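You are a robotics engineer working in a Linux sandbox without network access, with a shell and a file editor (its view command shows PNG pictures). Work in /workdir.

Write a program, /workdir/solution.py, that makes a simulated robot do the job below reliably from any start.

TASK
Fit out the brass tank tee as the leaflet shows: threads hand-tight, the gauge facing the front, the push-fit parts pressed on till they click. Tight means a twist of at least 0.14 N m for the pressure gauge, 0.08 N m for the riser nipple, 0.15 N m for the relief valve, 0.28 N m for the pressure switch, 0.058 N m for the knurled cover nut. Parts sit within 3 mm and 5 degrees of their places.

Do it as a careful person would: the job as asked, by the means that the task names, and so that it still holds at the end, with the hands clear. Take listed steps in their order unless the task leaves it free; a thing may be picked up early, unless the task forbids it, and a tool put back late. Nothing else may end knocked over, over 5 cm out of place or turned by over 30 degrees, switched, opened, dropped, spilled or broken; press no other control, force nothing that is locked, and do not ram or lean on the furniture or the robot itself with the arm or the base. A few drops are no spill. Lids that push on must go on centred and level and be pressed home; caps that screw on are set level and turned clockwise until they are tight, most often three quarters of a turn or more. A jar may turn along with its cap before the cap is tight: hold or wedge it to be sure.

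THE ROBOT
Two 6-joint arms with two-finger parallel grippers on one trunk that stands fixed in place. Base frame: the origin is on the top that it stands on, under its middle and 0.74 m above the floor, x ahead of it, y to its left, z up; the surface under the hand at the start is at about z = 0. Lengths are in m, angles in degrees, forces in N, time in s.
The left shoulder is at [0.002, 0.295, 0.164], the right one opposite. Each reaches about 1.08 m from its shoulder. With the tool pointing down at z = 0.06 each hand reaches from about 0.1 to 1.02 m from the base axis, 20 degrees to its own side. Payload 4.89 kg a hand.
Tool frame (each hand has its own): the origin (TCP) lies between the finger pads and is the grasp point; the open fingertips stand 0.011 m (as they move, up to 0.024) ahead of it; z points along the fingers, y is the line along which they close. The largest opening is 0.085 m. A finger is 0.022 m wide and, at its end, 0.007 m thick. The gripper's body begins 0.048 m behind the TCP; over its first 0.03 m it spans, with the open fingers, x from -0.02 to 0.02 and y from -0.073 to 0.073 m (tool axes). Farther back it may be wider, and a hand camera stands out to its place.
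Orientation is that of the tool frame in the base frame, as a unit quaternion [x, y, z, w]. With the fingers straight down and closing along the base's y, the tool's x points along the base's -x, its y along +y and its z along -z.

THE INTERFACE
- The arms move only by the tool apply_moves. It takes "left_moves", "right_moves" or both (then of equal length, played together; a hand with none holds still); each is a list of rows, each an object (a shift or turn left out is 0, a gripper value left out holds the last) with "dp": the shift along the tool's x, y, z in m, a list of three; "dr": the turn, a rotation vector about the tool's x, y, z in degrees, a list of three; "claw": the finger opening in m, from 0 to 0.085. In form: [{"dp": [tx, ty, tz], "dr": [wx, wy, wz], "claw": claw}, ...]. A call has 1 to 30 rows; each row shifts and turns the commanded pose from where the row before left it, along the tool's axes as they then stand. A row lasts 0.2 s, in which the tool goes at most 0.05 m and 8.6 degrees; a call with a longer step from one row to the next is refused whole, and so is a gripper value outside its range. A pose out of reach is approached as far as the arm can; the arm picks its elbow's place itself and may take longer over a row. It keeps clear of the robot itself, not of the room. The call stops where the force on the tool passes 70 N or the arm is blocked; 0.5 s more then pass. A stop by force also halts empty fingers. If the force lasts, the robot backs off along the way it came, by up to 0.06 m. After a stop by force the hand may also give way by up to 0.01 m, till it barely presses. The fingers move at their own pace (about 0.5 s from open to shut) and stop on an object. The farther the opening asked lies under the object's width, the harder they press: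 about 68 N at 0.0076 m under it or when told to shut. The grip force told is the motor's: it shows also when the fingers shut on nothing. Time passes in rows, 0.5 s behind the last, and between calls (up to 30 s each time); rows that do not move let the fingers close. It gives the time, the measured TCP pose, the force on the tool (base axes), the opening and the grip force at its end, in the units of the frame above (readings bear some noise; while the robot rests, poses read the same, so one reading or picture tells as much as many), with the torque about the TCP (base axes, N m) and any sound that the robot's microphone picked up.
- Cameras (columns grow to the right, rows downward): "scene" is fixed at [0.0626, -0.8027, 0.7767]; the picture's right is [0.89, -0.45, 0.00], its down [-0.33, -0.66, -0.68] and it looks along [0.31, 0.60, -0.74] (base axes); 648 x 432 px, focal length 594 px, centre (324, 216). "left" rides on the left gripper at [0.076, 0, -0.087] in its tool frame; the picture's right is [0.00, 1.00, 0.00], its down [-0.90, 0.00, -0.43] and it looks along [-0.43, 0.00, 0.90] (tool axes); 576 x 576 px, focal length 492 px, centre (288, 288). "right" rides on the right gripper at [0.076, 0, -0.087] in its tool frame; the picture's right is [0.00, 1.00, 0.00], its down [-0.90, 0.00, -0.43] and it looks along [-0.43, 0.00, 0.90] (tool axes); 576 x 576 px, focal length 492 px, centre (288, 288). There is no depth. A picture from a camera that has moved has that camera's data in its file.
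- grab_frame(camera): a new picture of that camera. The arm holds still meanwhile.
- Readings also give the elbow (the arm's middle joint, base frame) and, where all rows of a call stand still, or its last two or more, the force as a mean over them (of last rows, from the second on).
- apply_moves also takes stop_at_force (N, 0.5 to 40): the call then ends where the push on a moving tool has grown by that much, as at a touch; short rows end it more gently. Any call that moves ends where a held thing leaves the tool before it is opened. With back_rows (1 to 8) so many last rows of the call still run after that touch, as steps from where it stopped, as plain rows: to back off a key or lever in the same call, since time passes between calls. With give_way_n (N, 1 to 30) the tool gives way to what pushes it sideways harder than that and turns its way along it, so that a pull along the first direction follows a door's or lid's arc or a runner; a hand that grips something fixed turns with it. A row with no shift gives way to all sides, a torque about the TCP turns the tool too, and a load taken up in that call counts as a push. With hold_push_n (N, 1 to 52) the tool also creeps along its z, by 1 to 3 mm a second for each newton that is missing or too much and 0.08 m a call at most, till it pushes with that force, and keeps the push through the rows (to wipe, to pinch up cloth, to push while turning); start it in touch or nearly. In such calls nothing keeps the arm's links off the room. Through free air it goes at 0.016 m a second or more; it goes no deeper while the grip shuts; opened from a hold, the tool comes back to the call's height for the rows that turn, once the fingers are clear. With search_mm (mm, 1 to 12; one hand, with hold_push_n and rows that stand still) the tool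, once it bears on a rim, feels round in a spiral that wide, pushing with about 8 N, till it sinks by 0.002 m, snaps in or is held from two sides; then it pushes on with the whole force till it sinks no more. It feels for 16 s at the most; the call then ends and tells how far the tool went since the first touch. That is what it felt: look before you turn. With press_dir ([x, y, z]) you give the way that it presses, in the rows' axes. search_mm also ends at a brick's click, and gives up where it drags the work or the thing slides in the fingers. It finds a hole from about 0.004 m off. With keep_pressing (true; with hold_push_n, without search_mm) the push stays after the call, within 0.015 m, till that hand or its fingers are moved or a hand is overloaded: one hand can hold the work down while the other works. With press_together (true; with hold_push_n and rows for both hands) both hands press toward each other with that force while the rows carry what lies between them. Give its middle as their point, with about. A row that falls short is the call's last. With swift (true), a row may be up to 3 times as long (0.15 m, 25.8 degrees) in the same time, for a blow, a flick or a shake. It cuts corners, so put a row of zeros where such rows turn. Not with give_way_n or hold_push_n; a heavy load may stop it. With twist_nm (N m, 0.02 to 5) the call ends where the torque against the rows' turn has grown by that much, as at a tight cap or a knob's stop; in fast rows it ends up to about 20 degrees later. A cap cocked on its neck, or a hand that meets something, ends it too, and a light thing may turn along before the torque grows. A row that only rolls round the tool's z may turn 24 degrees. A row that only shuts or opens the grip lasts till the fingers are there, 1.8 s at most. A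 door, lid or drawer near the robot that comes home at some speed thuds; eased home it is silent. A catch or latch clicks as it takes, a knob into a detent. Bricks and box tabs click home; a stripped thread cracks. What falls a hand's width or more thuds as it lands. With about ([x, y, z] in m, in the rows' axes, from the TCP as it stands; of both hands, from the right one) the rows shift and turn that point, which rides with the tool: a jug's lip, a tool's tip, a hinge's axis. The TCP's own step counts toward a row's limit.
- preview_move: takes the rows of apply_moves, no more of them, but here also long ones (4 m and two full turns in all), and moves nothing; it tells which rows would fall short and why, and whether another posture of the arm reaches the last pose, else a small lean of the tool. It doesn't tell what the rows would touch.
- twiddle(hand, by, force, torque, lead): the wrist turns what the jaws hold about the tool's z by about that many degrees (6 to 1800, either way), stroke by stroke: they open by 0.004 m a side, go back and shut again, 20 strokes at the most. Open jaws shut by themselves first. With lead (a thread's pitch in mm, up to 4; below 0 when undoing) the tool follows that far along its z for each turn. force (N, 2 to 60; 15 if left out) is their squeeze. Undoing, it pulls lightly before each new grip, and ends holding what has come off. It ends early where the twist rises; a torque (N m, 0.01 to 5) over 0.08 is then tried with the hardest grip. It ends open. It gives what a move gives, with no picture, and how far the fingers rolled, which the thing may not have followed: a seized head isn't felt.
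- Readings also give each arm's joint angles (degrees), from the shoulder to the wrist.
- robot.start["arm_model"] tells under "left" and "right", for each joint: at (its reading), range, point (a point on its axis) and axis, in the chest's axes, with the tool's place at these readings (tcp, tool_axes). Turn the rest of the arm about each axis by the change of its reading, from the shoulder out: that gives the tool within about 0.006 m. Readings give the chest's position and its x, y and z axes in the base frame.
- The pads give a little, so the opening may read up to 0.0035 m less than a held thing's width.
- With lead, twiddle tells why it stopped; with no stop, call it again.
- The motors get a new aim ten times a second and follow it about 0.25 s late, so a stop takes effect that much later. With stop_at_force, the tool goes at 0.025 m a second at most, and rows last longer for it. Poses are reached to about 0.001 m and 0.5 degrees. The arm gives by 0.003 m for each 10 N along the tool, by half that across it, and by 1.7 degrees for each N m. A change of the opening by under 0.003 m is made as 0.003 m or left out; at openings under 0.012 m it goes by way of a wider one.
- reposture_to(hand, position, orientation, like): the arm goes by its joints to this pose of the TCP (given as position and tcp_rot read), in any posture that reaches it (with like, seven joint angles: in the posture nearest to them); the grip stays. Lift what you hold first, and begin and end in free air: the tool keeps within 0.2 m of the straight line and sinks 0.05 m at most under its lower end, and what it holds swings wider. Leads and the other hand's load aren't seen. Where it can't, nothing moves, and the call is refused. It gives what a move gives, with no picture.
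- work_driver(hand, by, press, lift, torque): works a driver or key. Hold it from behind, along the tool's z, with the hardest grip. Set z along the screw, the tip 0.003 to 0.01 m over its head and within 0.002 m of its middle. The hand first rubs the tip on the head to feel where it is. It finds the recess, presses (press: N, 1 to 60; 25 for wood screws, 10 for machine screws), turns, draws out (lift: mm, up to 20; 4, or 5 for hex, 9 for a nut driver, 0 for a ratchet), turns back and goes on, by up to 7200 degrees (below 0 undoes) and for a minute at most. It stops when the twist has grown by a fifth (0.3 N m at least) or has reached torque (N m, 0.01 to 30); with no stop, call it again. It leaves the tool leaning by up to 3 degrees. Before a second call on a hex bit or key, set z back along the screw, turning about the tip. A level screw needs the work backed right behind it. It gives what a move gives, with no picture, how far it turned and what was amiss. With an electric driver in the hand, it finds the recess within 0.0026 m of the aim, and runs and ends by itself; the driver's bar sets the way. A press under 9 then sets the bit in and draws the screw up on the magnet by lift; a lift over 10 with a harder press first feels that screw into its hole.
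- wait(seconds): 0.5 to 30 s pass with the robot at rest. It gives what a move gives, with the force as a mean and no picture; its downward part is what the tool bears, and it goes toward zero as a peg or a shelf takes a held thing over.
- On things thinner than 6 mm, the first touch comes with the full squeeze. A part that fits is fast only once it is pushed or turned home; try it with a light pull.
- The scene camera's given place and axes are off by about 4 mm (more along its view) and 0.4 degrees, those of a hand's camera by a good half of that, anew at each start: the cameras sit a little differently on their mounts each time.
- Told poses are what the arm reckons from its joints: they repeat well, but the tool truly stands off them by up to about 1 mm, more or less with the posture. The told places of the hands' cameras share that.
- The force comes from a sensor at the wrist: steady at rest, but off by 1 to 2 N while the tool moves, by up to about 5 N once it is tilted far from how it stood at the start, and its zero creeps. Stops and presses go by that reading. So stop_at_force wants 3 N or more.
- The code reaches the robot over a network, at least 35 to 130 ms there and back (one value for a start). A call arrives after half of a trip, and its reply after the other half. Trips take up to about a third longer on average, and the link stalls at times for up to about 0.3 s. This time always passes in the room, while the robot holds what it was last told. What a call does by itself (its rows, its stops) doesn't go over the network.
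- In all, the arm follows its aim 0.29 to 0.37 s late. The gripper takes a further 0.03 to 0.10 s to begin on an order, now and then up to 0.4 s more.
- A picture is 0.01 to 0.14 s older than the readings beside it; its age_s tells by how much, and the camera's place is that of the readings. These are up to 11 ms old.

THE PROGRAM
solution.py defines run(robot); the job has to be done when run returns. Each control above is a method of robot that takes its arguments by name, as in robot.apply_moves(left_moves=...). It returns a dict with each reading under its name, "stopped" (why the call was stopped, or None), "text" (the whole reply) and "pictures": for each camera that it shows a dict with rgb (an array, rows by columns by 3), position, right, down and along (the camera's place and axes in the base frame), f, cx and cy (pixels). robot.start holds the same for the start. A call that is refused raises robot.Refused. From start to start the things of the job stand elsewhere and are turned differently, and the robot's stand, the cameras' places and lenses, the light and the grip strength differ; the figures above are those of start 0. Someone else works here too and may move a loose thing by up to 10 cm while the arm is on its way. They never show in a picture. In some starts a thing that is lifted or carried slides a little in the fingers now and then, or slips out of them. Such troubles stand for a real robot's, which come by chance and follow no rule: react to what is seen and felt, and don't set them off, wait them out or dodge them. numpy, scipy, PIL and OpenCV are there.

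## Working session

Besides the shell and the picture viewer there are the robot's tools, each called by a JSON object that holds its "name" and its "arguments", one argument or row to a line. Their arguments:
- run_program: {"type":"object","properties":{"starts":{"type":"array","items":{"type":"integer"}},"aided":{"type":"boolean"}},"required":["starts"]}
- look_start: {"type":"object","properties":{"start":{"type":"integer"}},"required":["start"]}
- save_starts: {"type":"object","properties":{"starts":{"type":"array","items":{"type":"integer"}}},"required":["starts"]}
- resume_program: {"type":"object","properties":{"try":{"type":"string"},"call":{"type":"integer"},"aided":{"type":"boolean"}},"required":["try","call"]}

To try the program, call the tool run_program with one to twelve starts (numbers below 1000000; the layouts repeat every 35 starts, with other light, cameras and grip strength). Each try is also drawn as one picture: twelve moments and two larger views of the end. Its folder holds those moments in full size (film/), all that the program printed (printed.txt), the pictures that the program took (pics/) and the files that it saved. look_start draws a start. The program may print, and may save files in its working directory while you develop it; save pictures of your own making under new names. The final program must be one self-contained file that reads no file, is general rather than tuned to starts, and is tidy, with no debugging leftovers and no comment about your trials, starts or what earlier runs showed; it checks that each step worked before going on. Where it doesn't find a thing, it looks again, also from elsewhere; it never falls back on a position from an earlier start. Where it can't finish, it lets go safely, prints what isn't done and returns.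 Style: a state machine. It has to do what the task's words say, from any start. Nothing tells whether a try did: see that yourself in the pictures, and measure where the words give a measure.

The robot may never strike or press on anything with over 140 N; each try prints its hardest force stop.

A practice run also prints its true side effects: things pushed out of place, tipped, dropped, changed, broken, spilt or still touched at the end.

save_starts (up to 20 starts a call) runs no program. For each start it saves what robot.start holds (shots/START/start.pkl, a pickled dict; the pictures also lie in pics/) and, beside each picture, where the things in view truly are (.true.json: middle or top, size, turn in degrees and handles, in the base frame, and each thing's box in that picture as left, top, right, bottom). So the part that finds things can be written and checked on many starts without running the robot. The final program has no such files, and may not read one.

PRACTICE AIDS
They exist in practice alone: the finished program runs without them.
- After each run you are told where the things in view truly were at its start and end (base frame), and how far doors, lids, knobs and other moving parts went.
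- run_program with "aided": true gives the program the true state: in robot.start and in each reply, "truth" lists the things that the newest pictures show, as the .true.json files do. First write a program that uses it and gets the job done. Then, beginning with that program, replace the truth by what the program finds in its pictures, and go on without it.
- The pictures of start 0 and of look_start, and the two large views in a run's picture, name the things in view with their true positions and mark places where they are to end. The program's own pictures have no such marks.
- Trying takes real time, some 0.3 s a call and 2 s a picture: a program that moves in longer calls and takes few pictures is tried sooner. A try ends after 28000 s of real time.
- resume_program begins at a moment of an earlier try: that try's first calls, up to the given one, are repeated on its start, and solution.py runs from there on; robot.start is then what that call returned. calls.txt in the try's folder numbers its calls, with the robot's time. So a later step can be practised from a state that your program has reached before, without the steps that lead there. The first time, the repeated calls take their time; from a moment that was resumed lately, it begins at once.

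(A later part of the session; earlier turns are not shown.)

```bash
cd /workdir; cat src/a_geom.py src/b_parts.py src/c_arm.py
```

```text
from collections import Counter
from contextlib import suppress
from dataclasses import dataclass
from functools import cache, cached_property
from itertools import chain, islice, product

import cv2
import numpy as np
from scipy.spatial import ConvexHull, KDTree
from scipy.spatial.transform import Rotation


# ---------------------------------------------------------------- poses and solids

X, Y, Z = np.eye(3)
DOWN = np.diag([-1.0, 1.0, -1.0, 1.0])
CUBE = np.array(list(product((-1, 1), repeat=3)))
NEIGHBOURS = np.array(list(product((0, -1, 1), repeat=3)))
BEARINGS = np.array([(np.sqrt(1 - z * z) * np.cos(2.4 * k), np.sqrt(1 - z * z) * np.sin(2.4 * k), z) for k, z in enumerate(np.linspace(-1, 1, 200))])
RING = np.array([(np.cos(a), np.sin(a), end) for a in np.radians(range(0, 360, 15)) for end in (-1, 1)])


class Setback(Exception):
    """A step did not work; the state machine decides what to try next."""


def shift(x=0.0, y=0.0, z=0.0):
    pose = np.eye(4)
    pose[:3, 3] = x, y, z
    return pose


def turn(axis, degrees):
    pose = np.eye(4)
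    pose[:3, :3] = cv2.Rodrigues(np.radians(degrees) * np.asarray(axis, float))[0]
    return pose


def inverse(pose):
    return np.linalg.inv(pose)


def apply(pose, points):
    return np.asarray(points) @ pose[:3, :3].T + pose[:3, 3]


def unit(vectors):
    return vectors / np.maximum(np.linalg.norm(vectors, axis=-1, keepdims=True), 1e-12)


def rotation_vector(pose):
    return Rotation.from_matrix(pose[:3, :3]).as_rotvec(degrees=True)


def nudge(step):
    """A shift by step[:3] and a turn by step[3:] degrees."""
    return shift(*step[:3]) @ turn(step[3:], 1)


def deviation(pose, other):
    """The step that takes one pose to the other, in the axes of the first."""
    way = inverse(pose) @ other
    return np.r_[way[:3, 3], rotation_vector(way)]


def heading(pose):
    """Turn of a pose about the vertical, in degrees."""
    return np.degrees(np.arctan2(-pose[0, 1], pose[1, 1]))


def wrap(degrees, period=360.0):
    return (degrees + period / 2) % period - period / 2


def between(start, end, stride, sweep):
    """Poses along the straight way from start (left out) to end."""
    way, spin = end[:3, 3] - start[:3, 3], rotation_vector(inverse(start) @ end)
    count = max(1, int(np.ceil(max(np.linalg.norm(way) / stride, np.linalg.norm(spin) / sweep))))
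    return np.array([shift(*way * k) @ start @ turn(spin, k) for k in np.arange(1, count + 1) / count])


@dataclass(frozen=True)
class Solid:
    """A box, or a cylinder about its own z. Only sharp solids give edges to fit."""
    colour: str
    round: bool
    pose: np.ndarray
    half: np.ndarray
    sharp: bool = True


def block(colour, xs, ys, zs, sharp=True):
    """A box from its spans in mm; a single number is a centred length."""
    spans = np.array([s if isinstance(s, tuple) else (-s / 2, s / 2) for s in (xs, ys, zs)]) / 1000
    return Solid(colour, False, shift(*spans.mean(1)), np.ptp(spans, axis=1) / 2, sharp)


def drum(colour, width, span, axis='z', at=(0, 0, 0), sharp=True):
    """A cylinder from its diameter and its span along an axis, in mm."""
    lying = {'x': turn(Y, 90), 'y': turn(X, -90), 'z': np.eye(4)}[axis]
    pose = shift(*np.divide(at, 1000)) @ lying @ shift(z=sum(span) / 2000)
    return Solid(colour, True, pose, np.array([width, width, span[1] - span[0]]) / 2000, sharp)


class Shape:
    """Solids in one frame, with distance and line-of-sight queries.

    It is looked for by its colour. A sided shape is a round body with something at its side.
    """

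    def __init__(self, solids, colour=None, sided=False):
        self.solids = list(solids)
        self.colour, self.sided = colour or self.solids[0].colour, sided
        self.inward = np.array([inverse(s.pose) for s in self.solids])
        self.half = np.array([s.half for s in self.solids])
        self.round = np.array([s.round for s in self.solids])
        self.plain = self.round.all() and np.allclose(self.inward[:, :2, 2:], 0)

    def placed(self, pose):
        return [Solid(s.colour, s.round, pose @ s.pose, s.half, s.sharp) for s in self.solids]

    def local(self, points):
        return points @ self.inward[:, :3, :3].transpose(0, 2, 1) + self.inward[:, None, :3, 3]

    def distances(self, points):
        """Signed distance from every solid (rows) to every point (columns)."""
        local = np.abs(self.local(points))
        local[self.round, :, :2] = np.linalg.norm(local[self.round, :, :2], axis=2, keepdims=True) * [1, 0]
        beyond = local - self.half[:, None]
        return np.linalg.norm(np.maximum(beyond, 0), axis=2) + np.minimum(beyond.max(2), 0)

    def hits(self, eye, rays, shrink=0.0):
        """Where each ray enters each solid, in ray lengths; inf where it misses."""
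        start = self.local(eye[None])
        way = rays @ self.inward[:, :3, :3].transpose(0, 2, 1) + 1e-12
        half = np.maximum(self.half - shrink, 1e-6)[:, None]
        enter, leave = (-np.sign(way) * half - start) / way, (np.sign(way) * half - start) / way
        start, way, radius = start[self.round, :, :2], way[self.round, :, :2], half[self.round, :, 0]
        a, b, c = (way ** 2).sum(2), (start * way).sum(2), (start ** 2).sum(2) - radius ** 2
        square = b * b - a * c
        root = np.where(square > 0, np.sqrt(np.abs(square)), -1.0)
        enter[self.round, :, 0], leave[self.round, :, 0] = (-b - root) / a, (-b + root) / a
        enter, leave = enter.max(2), leave.min(2)
        return np.where((enter < leave) & (leave > 0), enter, np.inf)

    def in_sight(self, eye, points, shrink=0.0004):
        return self.hits(eye, points - eye, shrink).min(0) > 1

    def outline(self, eye, spacing):
        """Points and directions along the edges and silhouettes that are in sight from eye."""
        points, ways = [], []
        for solid, seen_from in zip(self.solids, self.local(eye[None])[:, 0]):
            if not solid.sharp:
                continue
            half = solid.half
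            if solid.round:
                angle = np.linspace(0, 2 * np.pi, max(12, int(2 * np.pi * half[0] / spacing)), endpoint=False)
                rim = np.c_[np.cos(angle), np.sin(angle), 0 * angle]
                pieces = [(rim * half + end * half * Z, np.cross(Z, rim)) for end in (-1, 1)]
                spread = np.arccos(min(1.0, half[0] / max(np.hypot(*seen_from[:2]), 1e-9)))
                flanks = np.arctan2(seen_from[1], seen_from[0]) + np.array([-spread, spread])
                lines = [(np.cos(a) * X + np.sin(a) * Y, 2) for a in flanks]
            else:
                pieces = []
                lines = [(np.roll([0, a, b], k), k) for k in range(3) for a, b in product((-1, 1), repeat=2)]
            for middle, k in lines:
                count = int(2 * half[k] / spacing)
                spots = (2 * np.arange(count)[:, None] + 1 - count) / max(count, 1) * np.eye(3)[k]
                pieces.append(((middle + spots) * half, np.tile(np.eye(3)[k], (count, 1))))
            points += [apply(solid.pose, p) for p, _ in pieces]
            ways += [w @ solid.pose[:3, :3].T for _, w in pieces]
        points, ways = np.concatenate(points), np.concatenate(ways)
        seen = self.in_sight(eye, points)
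        return points[seen], ways[seen]

    @cache
    def skin(self, spacing):
        """Points all over the outer surface, with their normals and the index of their solid."""
        points, normals, owners = [], [], []
        for index, solid in enumerate(self.solids):
            ticks = [np.linspace(-1, 1, 2 * max(1, round(2 * h / spacing)) + 1)[1::2] for h in solid.half]
            for k, end in product(range(3), (-1.0, 1.0)):
                face = np.array(list(product(*ticks[:k], [end], *ticks[k + 1:])))
                normal = np.tile(end * np.eye(3)[k], (len(face), 1))
                if solid.round and k < 2:
                    normal = unit(face * [1, 1, 0])
                    face = normal + face * Z
                keep = (np.hypot(*face[:, :2].T) < 1.001) | (not solid.round)
                points.append(apply(solid.pose, face[keep] * solid.half))
                normals.append(normal[keep] @ solid.pose[:3, :3].T)
                owners += [index] * keep.sum()
        points, normals = np.concatenate(points), np.concatenate(normals)
        outer = self.distances(points + 0.0002 * normals).min(0) > 0
        return points[outer], normals[outer], np.array(owners)[outer]

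    @cached_property
    def middle(self):
        return self.skin(self.size / 20)[0].mean(0)

    @cached_property
    def size(self):
        return np.linalg.norm(np.ptp(self.corners, axis=0))

    @cached_property
    def corners(self):
        return np.concatenate([apply(s.pose, s.half * (RING if s.round else CUBE)) for s in self.solids])

    @cached_property
    def rests(self):
        """The poses in which it can stand or lie on a flat top at the origin, upright first."""
        planes = ConvexHull(self.corners).equations
        heights = -planes @ np.r_[self.middle, 1]
        feet = self.middle + heights[:, None] * planes[:, :3]
        steady = (feet @ planes[:, :3].T + planes[:, 3]).max(1) < 0.0002
        rests = [np.eye(4)]
        for plane in planes[steady][np.argsort(heights[steady])]:
            up = -plane[:3]
            if all(abs(up[2] - rest[2, 2]) > 0.2 if self.plain else up @ rest[2, :3] < 0.9 for rest in rests):
                tip = turn(Y, -np.degrees(np.arccos(np.clip(up[2], -1, 1)))) @ turn(Z, -np.degrees(np.arctan2(up[1], up[0])))
                rests.append(shift(z=-plane[3]) @ tip)
        return rests

    @cached_property
    def looks(self):
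        """For each colour: points of the surface, their normals, and how fully they show from each of the BEARINGS."""
        points, normals, owners = self.skin(self.size / 12)
        colours = np.array([solid.colour for solid in self.solids])[owners]
        eyes = self.middle + 4 * self.size * BEARINGS
        shown = np.maximum(BEARINGS @ normals.T, 0) * [self.in_sight(eye, points) for eye in eyes]
        return {str(c): (points[colours == c], normals[colours == c], shown[:, colours == c]) for c in np.unique(colours)}


# ---------------------------------------------------------------- what the kit looks like (mm)

def lathe(axis, at, start, *sections):
    """Drums end to end from start; each section is (colour, diameter, where it ends)."""
    starts = [start] + [end for _, _, end in sections]
    return [drum(colour, width, (begin, end), axis, at) for begin, (colour, width, end) in zip(starts, sections)]


def screws(top, *places):
    return [drum('grey', 7.3, (top - 1, top + 0.5), at=(x, y, 0)) for x, y in places]


def port(y, bore, boss):
    return lathe('z', (0, y, 0), 55, ('brass', boss, 79.7), ('dark', bore, 79.8))


def clamp(y):
    return [drum('grey', 38.6, (y - 9.7, y + 9.7), 'y', (0, 0, 47.3)), block('grey', 64.5, (y - 9.7, y + 9.7), (46, 53.2))]


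SHAPES = {
    'tee': Shape([
        block('wood', 90, 382, (0, 15.3)), *screws(15.3, *product((-30, 30), (-175.8, 175.8))),
        drum('brass', 32.6, (-170, 170), 'y', (0, 0, 49.8)), *clamp(82.9), *clamp(-85.9),
        drum('brass', 44, (160, 180), 'y', (0, 0, 49), sharp=False), drum('brass', 38, (-180, -160), 'y', (0, 0, 49), sharp=False),
        *port(125, 15.8, 23.6), *port(40, 15.8, 23.6), *port(-45, 23.4, 31.2), drum('brass', 29, (55, 77), at=(0, -125, 0), sharp=False),
        *lathe('z', (0, -125, 0), 77, ('copper', 22, 107), ('shade', 19.5, 107.1))], 'brass'),
    'left rack': Shape([block('wood', 250, 70, (0, 37.5)), *screws(37.5, (-116, 26), (116, -26))]),
    'right rack': Shape([block('wood', 220, 90, (0, 37.5)), *screws(37.5, (-101, 36), (101, -36))]),
    'leaflet': Shape([
        *Shape([block('grey', (0, 1), 421, (0, 316))]).placed(shift(-0.0955) @ turn(Y, 29)),
        block('grey', (-20, 96), 400, (0, 130), sharp=False)]),
    'gauge': Shape([
        *lathe('x', (0, 0, 48.9), -16.1, ('dial', 49.5, -16), ('dark', 55, -9.2), ('grey', 53.7, 7.2), ('grey', 49.3, 11.5)),
        drum('brass', 15, (9, 23), sharp=False), drum('brass', 13, (0, 9))], 'grey'),
    'nipple': Shape(lathe('z', (0, 0, 0), 0, ('brass', 13.2, 101.3), ('shade', 8.1, 101.4))),
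    'relief': Shape([
        drum('brass', 21, (0, 9)), drum('brass', 29, (9, 22.4), sharp=False),
        *lathe('z', (0, 0, 0), 22.4, ('brass', 26.6, 52.7), ('brass', 26.3, 73.6), ('red', 22.4, 75.5)),
        *lathe('x', (0, 0, 36.8), -21.4, ('shade', 16.5, -21.3), ('brass', 22.7, 0))], sided=True),
    'switch': Shape([
        block('grey', 56.5, 84, (17.3, 23.6)), block('dark', 44.5, 74.8, (23.6, 40.6)), block('grey', 29.6, 50, (40.6, 49.2)),
        drum('grey', 20, (0, 17.3)), *lathe('z', (0, 0, 0), 49.2, ('dark', 15.4, 69), ('grey', 16.8, 71), ('grey', 4.9, 87.5))]),
    'cover': Shape([block('drab', 56, 86, (0, 52)), drum('shade', 7, (51.6, 52.1)), block('drab', 48, 78, (-0.1, 0.4))]),
    'nut': Shape(lathe('z', (0, 0, 0), 0, ('brass', 15.5, 13.6), ('brass', 11.7, 16))),
    'valve': Shape([
        *lathe('z', (0, 0, 0), -0.1, ('shade', 24.5, 0), ('grey', 30.9, 5), ('brass', 34.8, 27.2), ('brass', 34.8, 54.8), ('brass', 34.8, 77),
               ('blue', 30.9, 82), ('shade', 24.5, 82.1)),
        drum('brass', 12, (-29.4, 0), 'x', (0, 0, 41)), block('red', (-33.5, -29.4), 45.5, (35.5, 46.5))], 'brass', sided=True),
    'pipe': Shape(lathe('z', (0, 0, 0), 0, ('blue', 21.9, 109.5), ('shade', 16.9, 109.6))),
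    'cap': Shape(lathe('z', (0, 0, 0), 0, ('grey', 31.2, 4.5), ('brass', 34.6, 26.7), ('brass', 30.7, 29.4), ('brass', 27.8, 30.8)), 'brass'),
}
# For each rack: the colour that gives it away, and where the feet of its parts stand in it.
RACKS = {
    'left rack': ('red', {'gauge': shift(-0.08, 0, 0.029), 'nipple': shift(0, 0, 0.006), 'relief': shift(0.08, 0, 0.029)}),
    'right rack': ('blue', {'switch': shift(-0.0502, 0, 0.02), 'pipe': shift(0.0645, 0, 0.006)}),
}
BENCH = np.array([(-0.35, -0.68), (0.49, 0.68)])  # its corners, from the tee


@dataclass(frozen=True)
class Handle:
    """A place where a part can be gripped."""
    height: float     # over its foot
    width: float      # between the pads
    jaws: tuple = ()  # headings of the tool that meet its flats; empty where it is round
    corner: tuple = ()  # for a grip from foot to top: where it lies in x and y

    def grip(self, yaw, lean, back=0.0):
        frame = shift(*self.corner, self.height) @ turn(Y, 90 * bool(self.corner)) if self.corner else shift(z=self.height)
        return frame @ grasp(0, yaw, lean, back)


@dataclass(frozen=True)
class Step:
    """How one part is held and fitted. Its frame stands at its foot, turned as it is to end."""
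    part: str
    title: str
    joint: str          # 'thread', 'push' or 'slip'
    base: str           # what it goes onto
    seat: tuple         # its foot when home, in the frame of the base
    repeat: int         # the turn after which it looks the same; 0 for any
    hold: float         # height of the TCP over its foot while it is fitted
    handles: tuple      # the first is the one it is fitted by
    twist: float = 0.0  # the torque to turn it to, well over the least that counts as tight
    pitch: float = 0.0  # how far its thread draws it down in a turn
    turns: int = 3      # from the start of its thread till it is tight

    @property
    def width(self):
        return self.handles[0].width

    @property
    def jaws(self):
        return self.handles[0].jaws


FLATS, EDGES, HEXAGON = (90, 270), (0, 180), tuple(range(0, 360, 60))
STEPS = [
    Step('gauge', 'pressure gauge', 'thread', 'tee', (0, 0.125, 0.072), 360, 0.061,
         (Handle(0.052, 0.0228, FLATS), Handle(0.049, 0.054, EDGES)), 0.32, 0.0014),
    Step('nipple', 'riser nipple', 'thread', 'tee', (0, 0.04, 0.072), 0, 0.088,
         tuple(Handle(height, 0.0133) for height in (0.075, 0.03, 0.092, 0.01)), 0.17, 0.0014),
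    Step('relief', 'relief valve', 'thread', 'tee', (0, -0.045, 0.072), 360, 0.079,
         (Handle(0.063, 0.0248, HEXAGON), Handle(0.063, 0.028, FLATS)), 0.33, 0.0018),
    Step('switch', 'pressure switch', 'thread', 'tee', (0, 0.04, 0.164), 180, 0.0515,
         (Handle(0.033, 0.046, FLATS), Handle(0.04, 0.046, FLATS), Handle(0.04, 0.075, EDGES), Handle(0.061, 0.0155)), 0.48, 0.0014),
    Step('cover', 'switch cover', 'slip', 'switch', (0, 0, 0.028), 180, 0.045, (Handle(0.03, 0.056, FLATS), Handle(0.05, 0.056, FLATS), Handle(0.06, 0.056, FLATS),
          *(Handle(0.026, 0.052, FLATS, corner) for corner in product((-0.018, 0.018), (-0.033, 0.033))))),
    Step('nut', 'knurled cover nut', 'thread', 'switch', (0, 0, 0.08), 0, 0.028, (Handle(0.008, 0.0153),), 0.12, 0.0009, 6),
    Step('valve', 'ball valve', 'push', 'tee', (0, -0.125, 0.083), 360, 0.076, (Handle(0.066, 0.034), Handle(0.017, 0.034))),
    Step('pipe', 'blue pipe', 'push', 'valve', (0, 0, 0.057), 0, 0.098, tuple(Handle(height, 0.022) for height in (0.085, 0.03, 0.1, 0.01))),
    Step('cap', 'end cap', 'push', 'pipe', (0, 0, 0.085), 0, 0.027, (Handle(0.016, 0.034),)),
]


# ---------------------------------------------------------------- the arms

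CAMERA_MOUNT = np.array([[0, -0.9023, -0.4312, 0.076], [1, 0, 0, 0], [0, -0.4312, 0.9023, -0.087], [0, 0, 0, 1]])
JOINT_RANGE = np.array([[-165, -90, 8, -60, -75, -171], [165, 105, 159, 265, 75, 171]])


def fingertip(opening):
    """How far the fingertips stand ahead of the TCP."""
    return 0.024 - 0.013 * (opening / 0.085) ** 2.6


def gripper_balls(opening):
    """Balls (x, y, z, radius) that fill the gripper and its camera, in the tool frame."""
    tip, side = fingertip(opening), opening / 2
    finger = [(x, side + 0.0038, tip - z, 0.0042) for x in (-0.007, 0.007) for z in (0.004, 0.012)]
    finger += [(x, side + 0.006, tip - 0.001, 0.0012) for x in (-0.01, 0.01)]
    finger += [(x, side + 0.007, tip - z, 0.0075) for x in (-0.005, 0.005) for z in (0.021, 0.033)]
    finger += [(0, side + 0.012, tip - 0.046, 0.014), (0, side / 2 + 0.034, -0.046, 0.016), (0, side / 2 + 0.034, -0.07, 0.02)]
    body = [(0, 0, -0.074, 0.028), (0, 0, -0.1, 0.042), (0, 0, -0.135, 0.042), (0.05, 0, -0.12, 0.022), (0.082, 0, -0.103, 0.028)]
    return np.array(finger + [(x, -y, z, r) for x, y, z, r in finger] + body)


class Arm:
    """Closed-form kinematics in the elbow-up posture.

    The joints are pan, shoulder, elbow, wrist pitch, sideways lean and roll, in degrees.
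    """

    # Per link: radius and number of balls; column, shoulder, upper arm, elbow, forearm, three wrist links.
    LINKS = [(0.066, 4), (0.062, 4), (0.052, 8), (0.06, 4), (0.042, 10), (0.044, 5), (0.044, 4), (0.044, 5)]

    def __init__(self, model, chest):
        point, axis = np.array(model['point']), np.array(model['axis'])
        self.foot = point[0] + chest
        self.side = axis[0, 2]
        across = (point - point[0]) @ axis[1]
        flat = point - np.outer(across, axis[1])
        self.shoulder_offset, self.elbow_offset, self.wrist_offset = across[[1, 3, 5]]
        self.upper, self.fore = np.linalg.norm(flat[3] - flat[1]), np.linalg.norm(flat[4] - flat[3])
        self.wrist = abs((point[6] - point[5]) @ axis[5])
        self.tool = abs((model['tcp'] - point[5]) @ axis[6])
        self.radii = np.concatenate([[radius] * count for radius, count in self.LINKS])
        self.link = np.repeat(np.arange(len(self.LINKS)), [count for _, count in self.LINKS])

    def joints(self, reading):
        pan, shoulder, _, elbow, pitch, lean, roll = reading
        return np.array([self.side * pan, shoulder, elbow, pitch, self.side * (90 - lean), self.side * roll])

    def reading(self, joints):
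        pan, shoulder, elbow, pitch, lean, roll = joints
        return np.array([self.side * pan, shoulder, 0, elbow, pitch, 90 - self.side * lean, self.side * roll])

    def reach(self, joints):
        """How far the wrist stands out ahead of the column; near zero the pan is ill-defined."""
        return np.sin(np.radians(np.cumsum(joints[..., 1:4] * [1, 1, -1] + [0, 0, 90], axis=-1))) @ [self.upper, self.fore, self.wrist]

    def forward(self, joints):
        """Tool poses and the centres of the links' balls for rows of joints."""
        pan, shoulder, elbow, pitch, lean, roll = np.radians(np.atleast_2d(joints)).T[:, :, None]
        out, across = np.cos(pan) * X + np.sin(pan) * Y, np.cos(pan) * Y - np.sin(pan) * X

        def along(angle):
            return np.sin(angle) * out + np.cos(angle) * Z

        bend = self.foot + self.upper * along(shoulder)
        knuckle = bend + self.fore * along(shoulder + elbow)
        ahead = along(shoulder + elbow - pitch + np.pi / 2)
        z = np.cos(lean) * along(shoulder + elbow - pitch + np.pi) + np.sin(lean) * across
        x = -np.cos(roll) * ahead - np.sin(roll) * np.cross(z, ahead)
        outer, inner, hand = (across * d for d in (self.shoulder_offset, self.elbow_offset, self.wrist_offset))
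        centre = knuckle + hand + self.wrist * ahead
        poses = np.tile(np.eye(4), (len(x), 1, 1))
        poses[:, :3] = np.stack([x, np.cross(z, x), z, centre + self.tool * z], axis=2)
        foot = self.foot + 0 * out
        ends = [(foot - 0.12 * Z, foot + 0.045 * Z), (foot + 0.3 * outer, foot + 1.14 * outer),
                ((7 * foot + bend) / 8 + outer, bend + outer), (bend + 0.2 * outer, bend + 1.1 * outer), (bend + inner, knuckle + inner),
                (knuckle - 0.1 * hand, knuckle + hand), (knuckle + hand - 0.015 * ahead, centre + 0.01 * ahead),
                (centre - 0.02 * z, centre + 0.09 * z)]
        return poses, np.concatenate([np.linspace(a, b, n, axis=1) for (a, b), (_, n) in zip(ends, self.LINKS)], axis=1)

    def solve(self, poses):
        """Joints for each pose; NaN where it is out of reach."""
        poses = np.reshape(poses, (-1, 4, 4))
        x, z = poses[:, :3, 0], poses[:, :3, 2]
        centre = poses[:, :3, 3] - self.tool * z - self.foot
        with np.errstate(invalid='ignore'):
            pan = np.arctan2(centre[:, 1], centre[:, 0]) - np.arcsin(self.wrist_offset / np.hypot(*centre[:, :2].T))
            out, across = np.c_[np.cos(pan), np.sin(pan), 0 * pan], np.c_[-np.sin(pan), np.cos(pan), 0 * pan]
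            ahead = unit(np.cross(z, across))
            knuckle = centre - self.wrist * ahead
            reach, height = (knuckle * out).sum(1), knuckle[:, 2]
            elbow = np.arccos((reach ** 2 + height ** 2 - self.upper ** 2 - self.fore ** 2) / (2 * self.upper * self.fore))
        shoulder = np.arctan2(reach, height) - np.arctan2(self.fore * np.sin(elbow), self.upper + self.fore * np.cos(elbow))
        pitch = shoulder + elbow + np.arctan2(ahead[:, 2], (ahead * out).sum(1))
        lean = np.arcsin(np.clip((z * across).sum(1), -1, 1))
        roll = np.arctan2(-(x * np.cross(z, ahead)).sum(1), -(x * ahead).sum(1))
        joints = np.degrees(np.c_[pan, shoulder, elbow, pitch, lean, roll])
        joints[:, 0] = wrap(joints[:, 0])
        joints[~((joints >= JOINT_RANGE[0]) & (joints <= JOINT_RANGE[1])).all(1)] = np.nan
        return joints
```

```bash
cd /workdir; cat src/d_motion.py src/f_plan.py
```

```text
# ---------------------------------------------------------------- moving

# Kept clear at all times: the bench top, the walls, the shelf, the post, the scene camera and the arms' feet.
ROOM = [
    block('wood', 4000, 4000, (-100, 0)), block('wood', (750, 1500), 4000, 4000), block('wood', 4000, (780, 1500), 4000),
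    block('wood', (590, 1500), 4000, (545, 1500)), drum('dark', 110, (0, 90), at=(-10, 0, 0)), block('dark', (-100, 74), 56, (88, 110)),
    *Shape([drum('dark', 46, (0, 750))]).placed(shift(0.01, 0, 0.1) @ turn(Y, -14)), block('dark', (0, 120), (-870, -740), (710, 840)),
    *(drum('dark', 152, (0, 45), at=(60, y, 0)) for y in (-420, 420))]
# Kept clear until the leaflet and the racks have been found.
UNSEEN = {'leaflet': block('grey', (370, 900), 1100, (0, 280)), 'left rack': block('wood', (200, 600), (0, 350), (0, 112)),
          'right rack': block('wood', (200, 600), (-600, -250), (0, 120))}
PARKING = np.array([(pan, lean, slope - lean, slope, 0, roll) for roll, slope, lean, pan in product(
    (0, 110, -110), (85, 60, 35), (-20, -40, 8), (35, 50, 20, 70, 5, 95, 125, -15, 150, -35))], float)
APPROACH = 0.085  # the straight run of a hand to and from a part
ARMS_GAP, SHOULDER_GAP, LINK_GAP, TRAVEL_GAP, CLOSE_GAP = 0.028, 0.018, 0.008, 0.014, 0.0015


@dataclass(eq=False)
class Thing:
    """Something on the bench."""
    name: str
    shape: Shape
    pose: np.ndarray = None  # where it was last known to stand; kept clear till it is found elsewhere
    sure: bool = False       # whether it is known to be there still
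    hold: np.ndarray = None  # its pose in the tool frame while it is held
    fell: np.ndarray = None  # where it left the fingers; it may then lie any way up
    seen: object = None      # the picture in which it was found


class Hand:
    """One arm with its gripper and camera. It keeps track of the commanded pose."""

    def __init__(self, cell, name):
        self.cell, self.name = cell, name
        self.arm = Arm(cell.robot.start['arm_model'][name], np.array(cell.robot.start['chest position']))
        self.pose = self.measured
        self.load = None
        self.mount = np.eye(4)  # how its camera truly sits, against how it is told to
        self.clicked = False

    def reading(self, key):
        return self.cell.reply[f'{self.name}_{key}']

    @property
    def measured(self):
        pose = shift(*self.reading('position'))
        pose[:3, :3] = Rotation.from_quat(self.reading('tcp_rot')).as_matrix()
        return pose

    @property
    def joints(self):
        return self.arm.joints(self.reading('joint angles'))

    @property
    def opening(self):
        return min(self.reading('grip_width'), 0.085)

    @property
    def other(self):
        return next(hand for hand in self.cell.hands if hand is not self)

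    def balls(self, joints, opening=None, hold=None):
        """Centres and radii of the balls of links, gripper and load, in this order."""
        tool = gripper_balls(self.opening if opening is None else opening)
        if hold is not None:
            shape, pose = hold
            points = apply(pose, shape.skin(0.012)[0])
            tool = np.r_[tool, np.c_[points, np.full(len(points), 0.003)]]
        poses, links = self.arm.forward(joints)
        carried = tool[:, :3] @ poses[:, :3, :3].transpose(0, 2, 1) + poses[:, None, :3, 3]
        return np.concatenate([links, carried], axis=1), np.r_[self.arm.radii, tool[:, 3]]

    def room(self, joints, gap, opening=None, hold=None, without=(), alone=False, arms_gap=ARMS_GAP):
        """Spare clearance beyond the shoulder at each row of joints. With alone, the other arm is taken to make way."""
        joints = np.atleast_2d(joints)
        spare = np.full(len(joints), -1.0)
        valid = ~np.isnan(joints).any(1)
        if not valid.any():
            return spare
        centres, radii = self.balls(joints[valid], opening, hold)
        link = np.r_[self.arm.link, np.full(len(radii) - len(self.arm.link), 8)]
        padded = radii + np.where(link < 8, LINK_GAP, gap)
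        moving, outer, inner = link > 0, link >= 5, link <= 2
        # The forearm needs room beyond the wrist as well.
        overhang = np.einsum('k,nkj->nj', [-0.23, 1.23], centres[:, link == 4][:, [0, -1]])
        things = self.cell.obstacles(*without).distances(np.concatenate([centres[:, link > 1], overhang[:, None]], axis=1).reshape(-1, 3))
        gaps = [things.min(0).reshape(len(centres), -1) - np.r_[padded[link > 1], 0.05], self.arm.reach(joints[valid, None]) - 0.11]
        others, other_radii = self.other.balls(self.other.joints)
        count = (self.other.arm.link == 0).sum() if alone else len(other_radii)
        pairs = [(moving, radii + arms_gap, others[:, :count], other_radii[:count]), (outer, padded + 0.012, centres[:, inner], radii[inner]),
                 (link == 8, padded + 0.01, centres[:, link == 4], radii[link == 4])]
        for mine, my_radii, theirs, their_radii in pairs:
            apart = np.linalg.norm(centres[:, mine, None] - theirs[:, None], axis=3)
            gaps.append((apart - their_radii).min(2) - my_radii[mine])
        spare[valid] = np.concatenate(gaps, axis=1).min(1)
        return spare

    def can_pan(self, joints):
        """Whether the shoulder housing clears everything on the way round to these joints."""
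        links = self.arm.forward(np.linspace(self.joints, joints, 30))[1][:, self.arm.link == 1]
        spare = self.cell.obstacles().distances(links.reshape(-1, 3)).min(0).reshape(30, -1).min(1)
        return spare.min() >= min(Arm.LINKS[1][0] + SHOULDER_GAP, spare[0] - 0.001)

    def send(self, rows, **options):
        reply = self.cell.call('apply_moves', **{f'{self.name}_moves': rows}, **options)
        self.clicked |= 'heard: snap' in reply['text']
        if self.load and ('left the tool' in (reply['stopped'] or '') or self.opening < 0.004):
            thing, self.load, self.pose = self.load, None, self.measured
            thing.sure, thing.hold, thing.fell = False, None, self.pose[:3, 3]
            raise Setback(f'the {thing.name} slipped out of the fingers')
        return reply['stopped']

    def follow(self, poses, **options):
        """Run through poses, one a row. Returns why it was stopped, or None."""
        for first in range(0, len(poses), 28):
            rows = []
            for pose in poses[first:first + 28]:
                step = inverse(self.pose) @ pose
                rows.append({'dp': step[:3, 3].tolist(), 'dr': rotation_vector(step).tolist()})
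                self.pose = pose
            stopped = self.send(rows + [{}] * (not options), **options)
            error = deviation(self.pose, self.measured)
            astray = np.linalg.norm(error[:3]) > 0.003 or np.linalg.norm(error[3:]) > 1.5
            if astray and 'out of reach' in self.cell.reply['text']:
                stopped = stopped or 'out of reach'
            if stopped or 'hold_push_n' in options:
                self.pose = self.measured
            elif not options:
                self.pose = self.pose @ nudge(error * (1.0 if astray else 0.3))
            if stopped:
                return stopped
        return None

    def line(self, pose, stride=0.03, sweep=6.0, **options):
        return self.follow(between(self.pose, pose, stride, sweep), **options)

    def grip(self, opening):
        self.send([{'claw': float(np.clip(opening, 0, 0.085))}])

    def swing(self, *stations):
        """Rows of joints through the stations, spaced to suit the rows of a move."""
        path = []
        for start, end in zip(stations, stations[1:]):
            if np.abs(end - start).max() < 0.2:
                continue
            poses = self.arm.forward(np.linspace(start, end, 13))[0]
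            stride = np.linalg.norm(np.diff(poses[:, :3, 3], axis=0), axis=1).max()
            sweep = Rotation.from_matrix(poses[:-1, :3, :3].transpose(0, 2, 1) @ poses[1:, :3, :3]).magnitude().max()
            count = int(12 * max(stride / 0.035, np.degrees(sweep) / 7.5)) + 1
            path.append(np.linspace(start, end, count + 1)[1:])
        return path

    def raised(self, joints, height):
        pose = self.arm.forward(joints)[0][0]
        lifted = self.arm.solve(shift(z=max(0.0, height - pose[2, 3])) @ pose)[0]
        return joints if np.isnan(lifted).any() else lifted

    def route(self, goal, **leeway):
        """Legs of a free way to the goal joints: direct, over the top, or where detours grown from both ends meet."""
        ends, hold = np.array([self.joints, goal]), self.load and (self.load.shape, self.load.hold)
        at_ends = self.room(ends, TRAVEL_GAP, hold=hold, **leeway) - 0.001
        if at_ends[1] < -0.03 or not self.can_pan(goal):
            return None

        def free(*stations):
            path = np.concatenate([stations[:1], *self.swing(*stations)])
            least = np.minimum(0, (at_ends + 0.0005 * np.abs(path[:, None] - ends).max(2)).min(1))
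            return (self.room(path, TRAVEL_GAP, hold=hold, **leeway) >= least).all() and all(map(self.can_pan, stations))

        trees, dice = [[[end]] for end in ends], self.cell.dice
        for height in (0.0, 0.2, 0.28, 0.36, 0.44):
            out, back = ([end, self.raised(end, height)] for end in ends)
            if free(*out, *back[::-1]):
                return self.swing(*out, *back[::-1])
            for tree, branch in zip(trees, (out, back)):
                tree += [branch] * bool(free(*branch))
        for side in (0, 1) * 150:
            branch = trees[side][dice.integers(len(trees[side]))]
            step = dice.normal(size=6) * [20, 15, 18, 12, 8, 30]
            branch = [*branch, np.clip(branch[-1] + step + np.eye(6)[3] * step[1:3].sum(), *JOINT_RANGE)]
            if free(*branch[-2:]):
                trees[side].append(branch)
                meeting = min(trees[1 - side], key=lambda other: np.linalg.norm((other[-1] - branch[-1])[:3]))
                if free(branch[-1], meeting[-1]):
                    return self.swing(*(meeting + branch[::-1] if side else branch + meeting[::-1]))
        return None

    @property
    def parking(self):
        places = PARKING * [-self.arm.side, 1, 1, 1, 1, 1]
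        return places[self.room(places, TRAVEL_GAP) > 0]

    def unfold(self):
        """Bring an arm that stands in another posture into the elbow-up one."""
        for joints in self.parking[:20]:
            if self.arm.reach(self.joints) > 0.06 and self.joints[2] > 3 and abs(self.joints[4]) < 88:
                return
            pose = self.arm.forward(joints)[0][0]
            with suppress(Setback):
                self.cell.call('reposture_to', hand=self.name, position=pose[:3, 3].tolist(), like=self.arm.reading(joints).tolist(),
                               orientation=Rotation.from_matrix(pose[:3, :3]).as_quat().tolist())
                self.pose = self.measured

    def park(self, places=None):
        for goal in islice(filter(self.can_pan, self.parking if places is None else places), 8):
            legs = self.route(goal)
            if legs is not None:
                return self.run(legs)

    def make_way(self, spots, radii):
        """Park this arm clear of the balls that the other one needs."""
        def spare(joints):
            centres, own = self.balls(joints)
            apart, nearest = KDTree(spots).query(centres, 6)
            return ((apart - radii[nearest]).min(2) - own)[:, (self.arm.link == 0).sum():].min(1)

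        now = spare(self.joints)[0]
        if now < 0.05:
            places = self.parking
            gains = np.minimum(spare(places), 0.08) - now - np.linspace(0.002, 0.012, len(places))
            self.park(places[np.argsort(-gains)[:(gains > 0).sum()]])

    def run(self, legs):
        for leg in legs:
            poses = self.arm.forward(leg)[0]
            stopped = self.follow(np.r_[between(self.pose, poses[0], 0.045, 8.0), poses[1:]])
            if not stopped and np.linalg.norm(self.pose[:3, 3] - poses[-1, :3, 3]) > 0.003:
                stopped = self.line(poses[-1])
            if stopped:
                self.unfold()
                raise Setback(f'the {self.name} arm did not get there: {stopped}')

    def travel(self, pose, then=(), sight=np.empty((0, 3))):
        """Go to a pose through free air, once the other arm is clear of it, of the poses in then and of a line of sight."""
        joints = self.arm.solve(np.array([pose, *then]))
        if np.isnan(joints[0]).any():
            raise Setback(f'out of reach of the {self.name} arm')
        for arms_gap in (ARMS_GAP, ARMS_GAP / 2):
            legs = self.route(joints[0], alone=True)
            if legs is None:
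                break
            centres, radii = self.balls(np.concatenate([joints[~np.isnan(joints[:, 0])], *(leg[::2] for leg in legs)]))
            self.other.make_way(np.r_[centres.reshape(-1, 3), sight], np.r_[np.tile(radii, len(centres)), np.zeros(len(sight))])
            crowded = self.room(joints, -1, arms_gap=arms_gap) < np.minimum(self.room(joints, -1, alone=True), 0)
            legs = None if crowded.any() else self.route(joints[0], arms_gap=arms_gap)
            if legs is not None:
                return self.run(legs)
            self.park()
        raise Setback(f'no free way for the {self.name} arm')

    def withdraw(self):
        """Draw the hand back along its fingers, as far as the arm reaches."""
        poses = between(self.pose, self.pose @ shift(z=-APPROACH), 0.015, 1)
        self.follow(poses[~np.isnan(self.arm.solve(poses)[:, 0])])


class Cell:
    """The robot, its latest readings and what is known of the bench."""

    def __init__(self, robot):
        self.robot, self.reply = robot, robot.start
        self.dice = np.random.default_rng(0)
        self.things = {name: Thing(name, shape) for name, shape in SHAPES.items()}
        self.hands = [Hand(self, 'left'), Hand(self, 'right')]

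    def call(self, tool, **arguments):
        try:
            self.reply = {**self.reply, **getattr(self.robot, tool)(**arguments)}
        except self.robot.Refused as refusal:
            raise Setback(f'{tool} was refused: {refusal}') from None
        return self.reply

    def scenery(self, *without):
        """All that is known to stand on the bench."""
        known = [t for t in self.things.values() if t.pose is not None and t.hold is None and t not in without]
        return Shape(ROOM + [solid for thing in known for solid in thing.shape.placed(thing.pose)])

    def obstacles(self, *without):
        unseen = [solid for name, solid in UNSEEN.items() if self.things[name].pose is None]
        return Shape(self.scenery(*without).solids + unseen)


# ---------------------------------------------------------------- choosing grips and places

ROOMY, SNUG = 0.018, 0.008  # how much wider than a part the fingers open, as a rule and in a tight spot
LAST_BIT = shift(z=0.003)  # a part that is set down may settle by this much, where the fingertips meet the bench first


@dataclass
class Plan:
    """Which hand takes a part how, and where to: its seat if final, else a free spot. With no width, shut fingers shove it."""
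    hand: Hand
    grip: np.ndarray
    width: float
    goal: np.ndarray
    final: bool
    opening: float = 0.0  # of the fingers on their way to it


def grasp(height, yaw, lean=0.0, back=0.0):
    """A tool pose in a part's frame: aimed at its axis at a height, leaning about the closing line."""
    return shift(z=height) @ turn(Z, yaw) @ turn(Y, lean) @ DOWN @ shift(z=-back)


def opened(width, margin=ROOMY):
    return width and min(0.085, width + margin)


def enfolds(shape, handle, grip):
    """Whether the open fingers pass round a part, and meet nothing over or under the handle as they shut."""
    apart = np.array([abs(solid.pose[2, 3] - handle.height) > np.abs(solid.pose[2, :3]) @ solid.half > 0.0005 for solid in shape.solids])
    wide, shut = (shape.distances(apply(tool, balls[:, :3])) - balls[:, 3]
                  for tool, balls in ((grip, gripper_balls(opened(handle.width))), (shift(z=-0.004) @ grip, gripper_balls(handle.width + 0.004))))
    return wide.min() > 0.001 and (shut[apart] > 0).all()


def clear_approach(hand, pose, width, thing, margin=ROOMY):
    """Whether the open hand can come along its fingers to pose, shut to a width there and leave upward."""
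    poses = np.array([pose, pose @ shift(z=-0.03), shift(z=0.05) @ pose, pose @ shift(z=-APPROACH), shift(z=APPROACH) @ pose])
    joints = hand.arm.solve(poses)
    if np.isnan(joints).any() or np.ptp(joints, axis=0).max() > 60:
        return False
    return (all(hand.room(rows, CLOSE_GAP, opening, None, [thing], alone=True).min() >= 0
                for rows, opening in ((joints, opened(width, margin)), (joints[0], width))) and hand.can_pan(joints[0]))


def way_in(hand, grip, width, thing):
    """The opening with which a hand gets round a part as it stands; 0 if it does not."""
    return next((opened(width, margin) for margin in (ROOMY, SNUG) if clear_approach(hand, thing.pose @ grip, width, thing, margin)), 0)


def strain(hand, poses):
    """How awkward poses are for an arm: folded, stretched, leaning, rolled near its limit, or close to the other's column."""
    joints = hand.arm.solve(poses).T
    crowding = np.maximum(0, 0.4 - np.linalg.norm(poses[:, :2, 3] - hand.other.arm.foot[:2], axis=1))
    return ((joints[2] - 105) / 35) ** 2 + (joints[5] / 140) ** 4 + (joints[4] / 40) ** 2 + 20 * crowding


def fitting_plans(cell, step, seat):
    """Grips from above that serve both to pick the upright part and to fit it, best first."""
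    thing, handle, found = cell.things[step.part], step.handles[0], []
    for lean in range(-30, 31, 10) if thing.pose[2, 2] > 0.97 else ():
        yaws = np.array(step.jaws or np.arange(0, 360, 15) - heading(thing.pose))
        back = step.hold - handle.height + 0.008 * abs(np.sin(np.radians(lean)))
        grips = np.array([grasp(handle.height, yaw, lean, back) for yaw in yaws])
        for hand in cell.hands if lean == 0 or enfolds(thing.shape, handle, grips[0]) else ():
            spare = hand.room(hand.arm.solve(shift(z=0.012) @ thing.pose @ grips), 0, opened(step.width, SNUG), None, [thing], alone=True)
            for spin in range(0, 360, step.repeat or 45):
                goal = seat @ turn(Z, spin)
                costs = strain(hand, thing.pose @ grips) + 2 * strain(hand, goal @ grips) + abs(lean) / 3 - 200 * np.minimum(spare, 0.017)
                costs += 5 * (step.joint == 'thread') * (hand.arm.solve(goal @ grips)[:, 5] > 140)
                found += [(costs[k], Plan(hand, grips[k], step.width, goal, True), yaws[k]) for k in np.flatnonzero((spare > 0) & (costs < 99))]
    for _, plan, yaw in sorted(found, key=lambda option: option[0]):
        over, plan.opening = shift(z=0.012) @ plan.goal, way_in(plan.hand, plan.grip, step.width, thing)
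        if plan.opening and all(clear_approach(plan.hand, over @ grip, step.width, thing) for grip in (plan.grip, grasp(step.hold, yaw))):
            yield plan


def free_spots(cell, thing):
    """Bare places on the bench that an arm reaches with ease, the roomiest and nearest first."""
    spots = apply(cell.things['tee'].pose, list(product(np.arange(-0.2, 0.31, 0.05), np.arange(-0.55, 0.56, 0.05), [0.0])))
    space = cell.obstacles(thing).distances(spots + 0.03 * Z)[1:].min(0)
    radius = np.min([np.linalg.norm(spots - hand.arm.foot * [1, 1, 0], axis=1) for hand in cell.hands], axis=0)
    worth = np.minimum(space, 0.14) - 0.1 * np.linalg.norm(spots - thing.pose[:3, 3], axis=1)
    return [spots[k] for k in np.argsort(-worth) if space[k] > 0.085 and 0.3 < radius[k] < 0.6]


def bench_grips(shape, step, rest, next_rest):
    """Grips that point down and clear both the bench and the part in two of its rests: (grip, width), best first."""
    up, found = np.array([rest[2], (LAST_BIT @ next_rest)[2]]), []
    x, y, z, _ = up[int(abs(up[0, 2]) > 0.9)]
    level = np.degrees(np.arctan2(y, x)) + np.array([0, 180]) if abs(z) < 0.9 else range(0, 360, 20)
    for rank, handle in enumerate(step.handles):
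        balls = np.r_[gripper_balls(opened(handle.width)), gripper_balls(handle.width)]
        for yaw, lean in product(handle.jaws or level, range(-180, 180, 10)):
            slopes = up[:, :3] @ handle.grip(yaw, lean)[:3, 1:3]
            if slopes[:, 1].max() > -0.4 or np.abs(slopes[:, 0]).max() > 0.6:
                continue
            for back in np.arange(0.002, 0.027, 0.001):
                grip = handle.grip(yaw, lean, back)
                over_bench = apply(grip, balls[:, :3]) @ up[:, :3].T + up[:, 3] - balls[:, 3:]
                if over_bench.min() > CLOSE_GAP + 0.0003 and enfolds(shape, handle, grip):
                    found.append((np.arccos(-slopes[:, 1].clip(-1)) ** 2 @ [2, 1] + 0.3 * rank + 20 * back, grip, handle.width))
                    break
    return [option[1:] for option in sorted(found, key=lambda option: option[0])]


def moving_plans(cell, step):
    """Grips that bring a part to a free spot: upright if that can be, else on the way to upright, else as it lies."""
    thing, spots = cell.things[step.part], free_spots(cell, cell.things[step.part])[:30]
    upright, *others = sorted(thing.shape.rests, key=lambda rest: -rest[2, 2])
    direct = bench_grips(thing.shape, step, thing.pose, upright)
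    halfway = [rest for rest in others if not direct and bench_grips(thing.shape, step, rest, upright)]
    for rest in [upright, *halfway, shift(*-thing.pose[:2, 3]) @ thing.pose]:
        centred = shift(*-apply(rest, thing.shape.middle)[:2]) @ rest
        places = np.array([shift(*spot) @ turn(Z, spin) @ centred for spot in spots for spin in range(0, 360, 30)]).reshape(-1, 4, 4)
        # A part that is left lying has to be within reach of the grip that stands it up.
        sequels = [] if rest is upright else [grip for grip, _ in bench_grips(thing.shape, step, rest, upright)[:2]]
        picks = [(rank / 8 + strain(hand, np.array([thing.pose @ grip]))[0], hand, grip, width)
                 for rank, (grip, width) in enumerate(bench_grips(thing.shape, step, thing.pose, rest)) for hand in cell.hands]
        for _, hand, grip, width in sorted((pick for pick in picks if pick[0] < 99), key=lambda pick: pick[0]):
            opening = way_in(hand, grip, width, thing)
            if not opening:
                continue
            costs = strain(hand, places @ grip) + np.arange(len(places)) / 120 + cell.dice.random(len(places))
            for place in places[np.argsort(costs)[:min(60, np.isfinite(costs).sum())]]:
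                onward = (clear_approach(either, place @ sequel, width, thing) for either, sequel in product(cell.hands, sequels))
                if clear_approach(hand, LAST_BIT @ place @ grip, width, thing) and (not sequels or any(onward)):
                    yield Plan(hand, grip, width, place, False, opening)
                    break


def shoving_plans(cell, step):
    """Strokes that slide a part out of a tight spot, to where it has more room and is easier to reach."""
    thing = cell.things[step.part]
    grips = bench_grips(thing.shape, step, thing.pose, thing.pose)
    others, skin = cell.obstacles(thing), apply(thing.pose, thing.shape.skin(thing.shape.size / 8)[0])
    middle, (bottom, top), found = skin.mean(0) * [1, 1, 0], np.percentile(skin[:, 2], (0, 100)), []
    tools = np.array([grasp(0.65 * bottom + 0.35 * top, yaw, lean, fingertip(0)) for yaw in range(0, 360, 15) for lean in range(-45, 46, 15)])
    swept = np.concatenate([gripper_balls(0) - [0, 0, back, 0] for back in (0, 0.02, 0.04)])
    centres = np.array([apply(tool, swept[:, :3]) for tool in tools])
    for way, length in product(RING[::2] * [1, 1, 0], (0.05, 0.1)):
        space = [others.distances(skin + 0.002 * Z + share * length * way)[1:].min() for share in np.linspace(0, 1, 6)]
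        if min(space) < min(space[0] - 0.001, 0.005) or not on_bench(cell, middle[None] + (length + 0.05) * way)[0]:
            continue
        ahead = np.where(centres[..., 2] - swept[:, 3] < top, centres @ way + swept[:, 3], 0).max(1)
        stroke, starts = shift(*length * way), tools.copy()
        starts[:, :3, 3] += middle - np.outer(((middle - skin) @ way).max() + ahead + 0.003, way)
        ease = np.nanmin([30, *(strain(hand, (stroke @ shift(*middle) @ grasp(0.04, 0))[None])[0] for hand in cell.hands)])
        ease += 8 * (not any(clear_approach(hand, stroke @ thing.pose @ grip, width, thing, SNUG)
                             for hand, (grip, width) in product(cell.hands, grips[::len(grips) // 7 + 1])))
        for hand in cell.hands:
            costs = strain(hand, starts) + 2 * ease + 200 * (ahead - min(space[-1], 0.05)) - 5 * starts[:, 2, 2] ** 2
            clear = hand.room(hand.arm.solve(starts), CLOSE_GAP, 0, None, [thing], alone=True) >= 0
            found += [(costs[k], hand, starts[k], stroke) for k in np.flatnonzero(clear)]
    for _, hand, start, stroke in sorted(found, key=lambda option: option[0]):
        if all(clear_approach(hand, pose, 0, thing) for pose in (start, *between(start, stroke @ start, 0.025, 1))):
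            yield Plan(hand, inverse(thing.pose) @ start, 0, stroke @ thing.pose, False)
```

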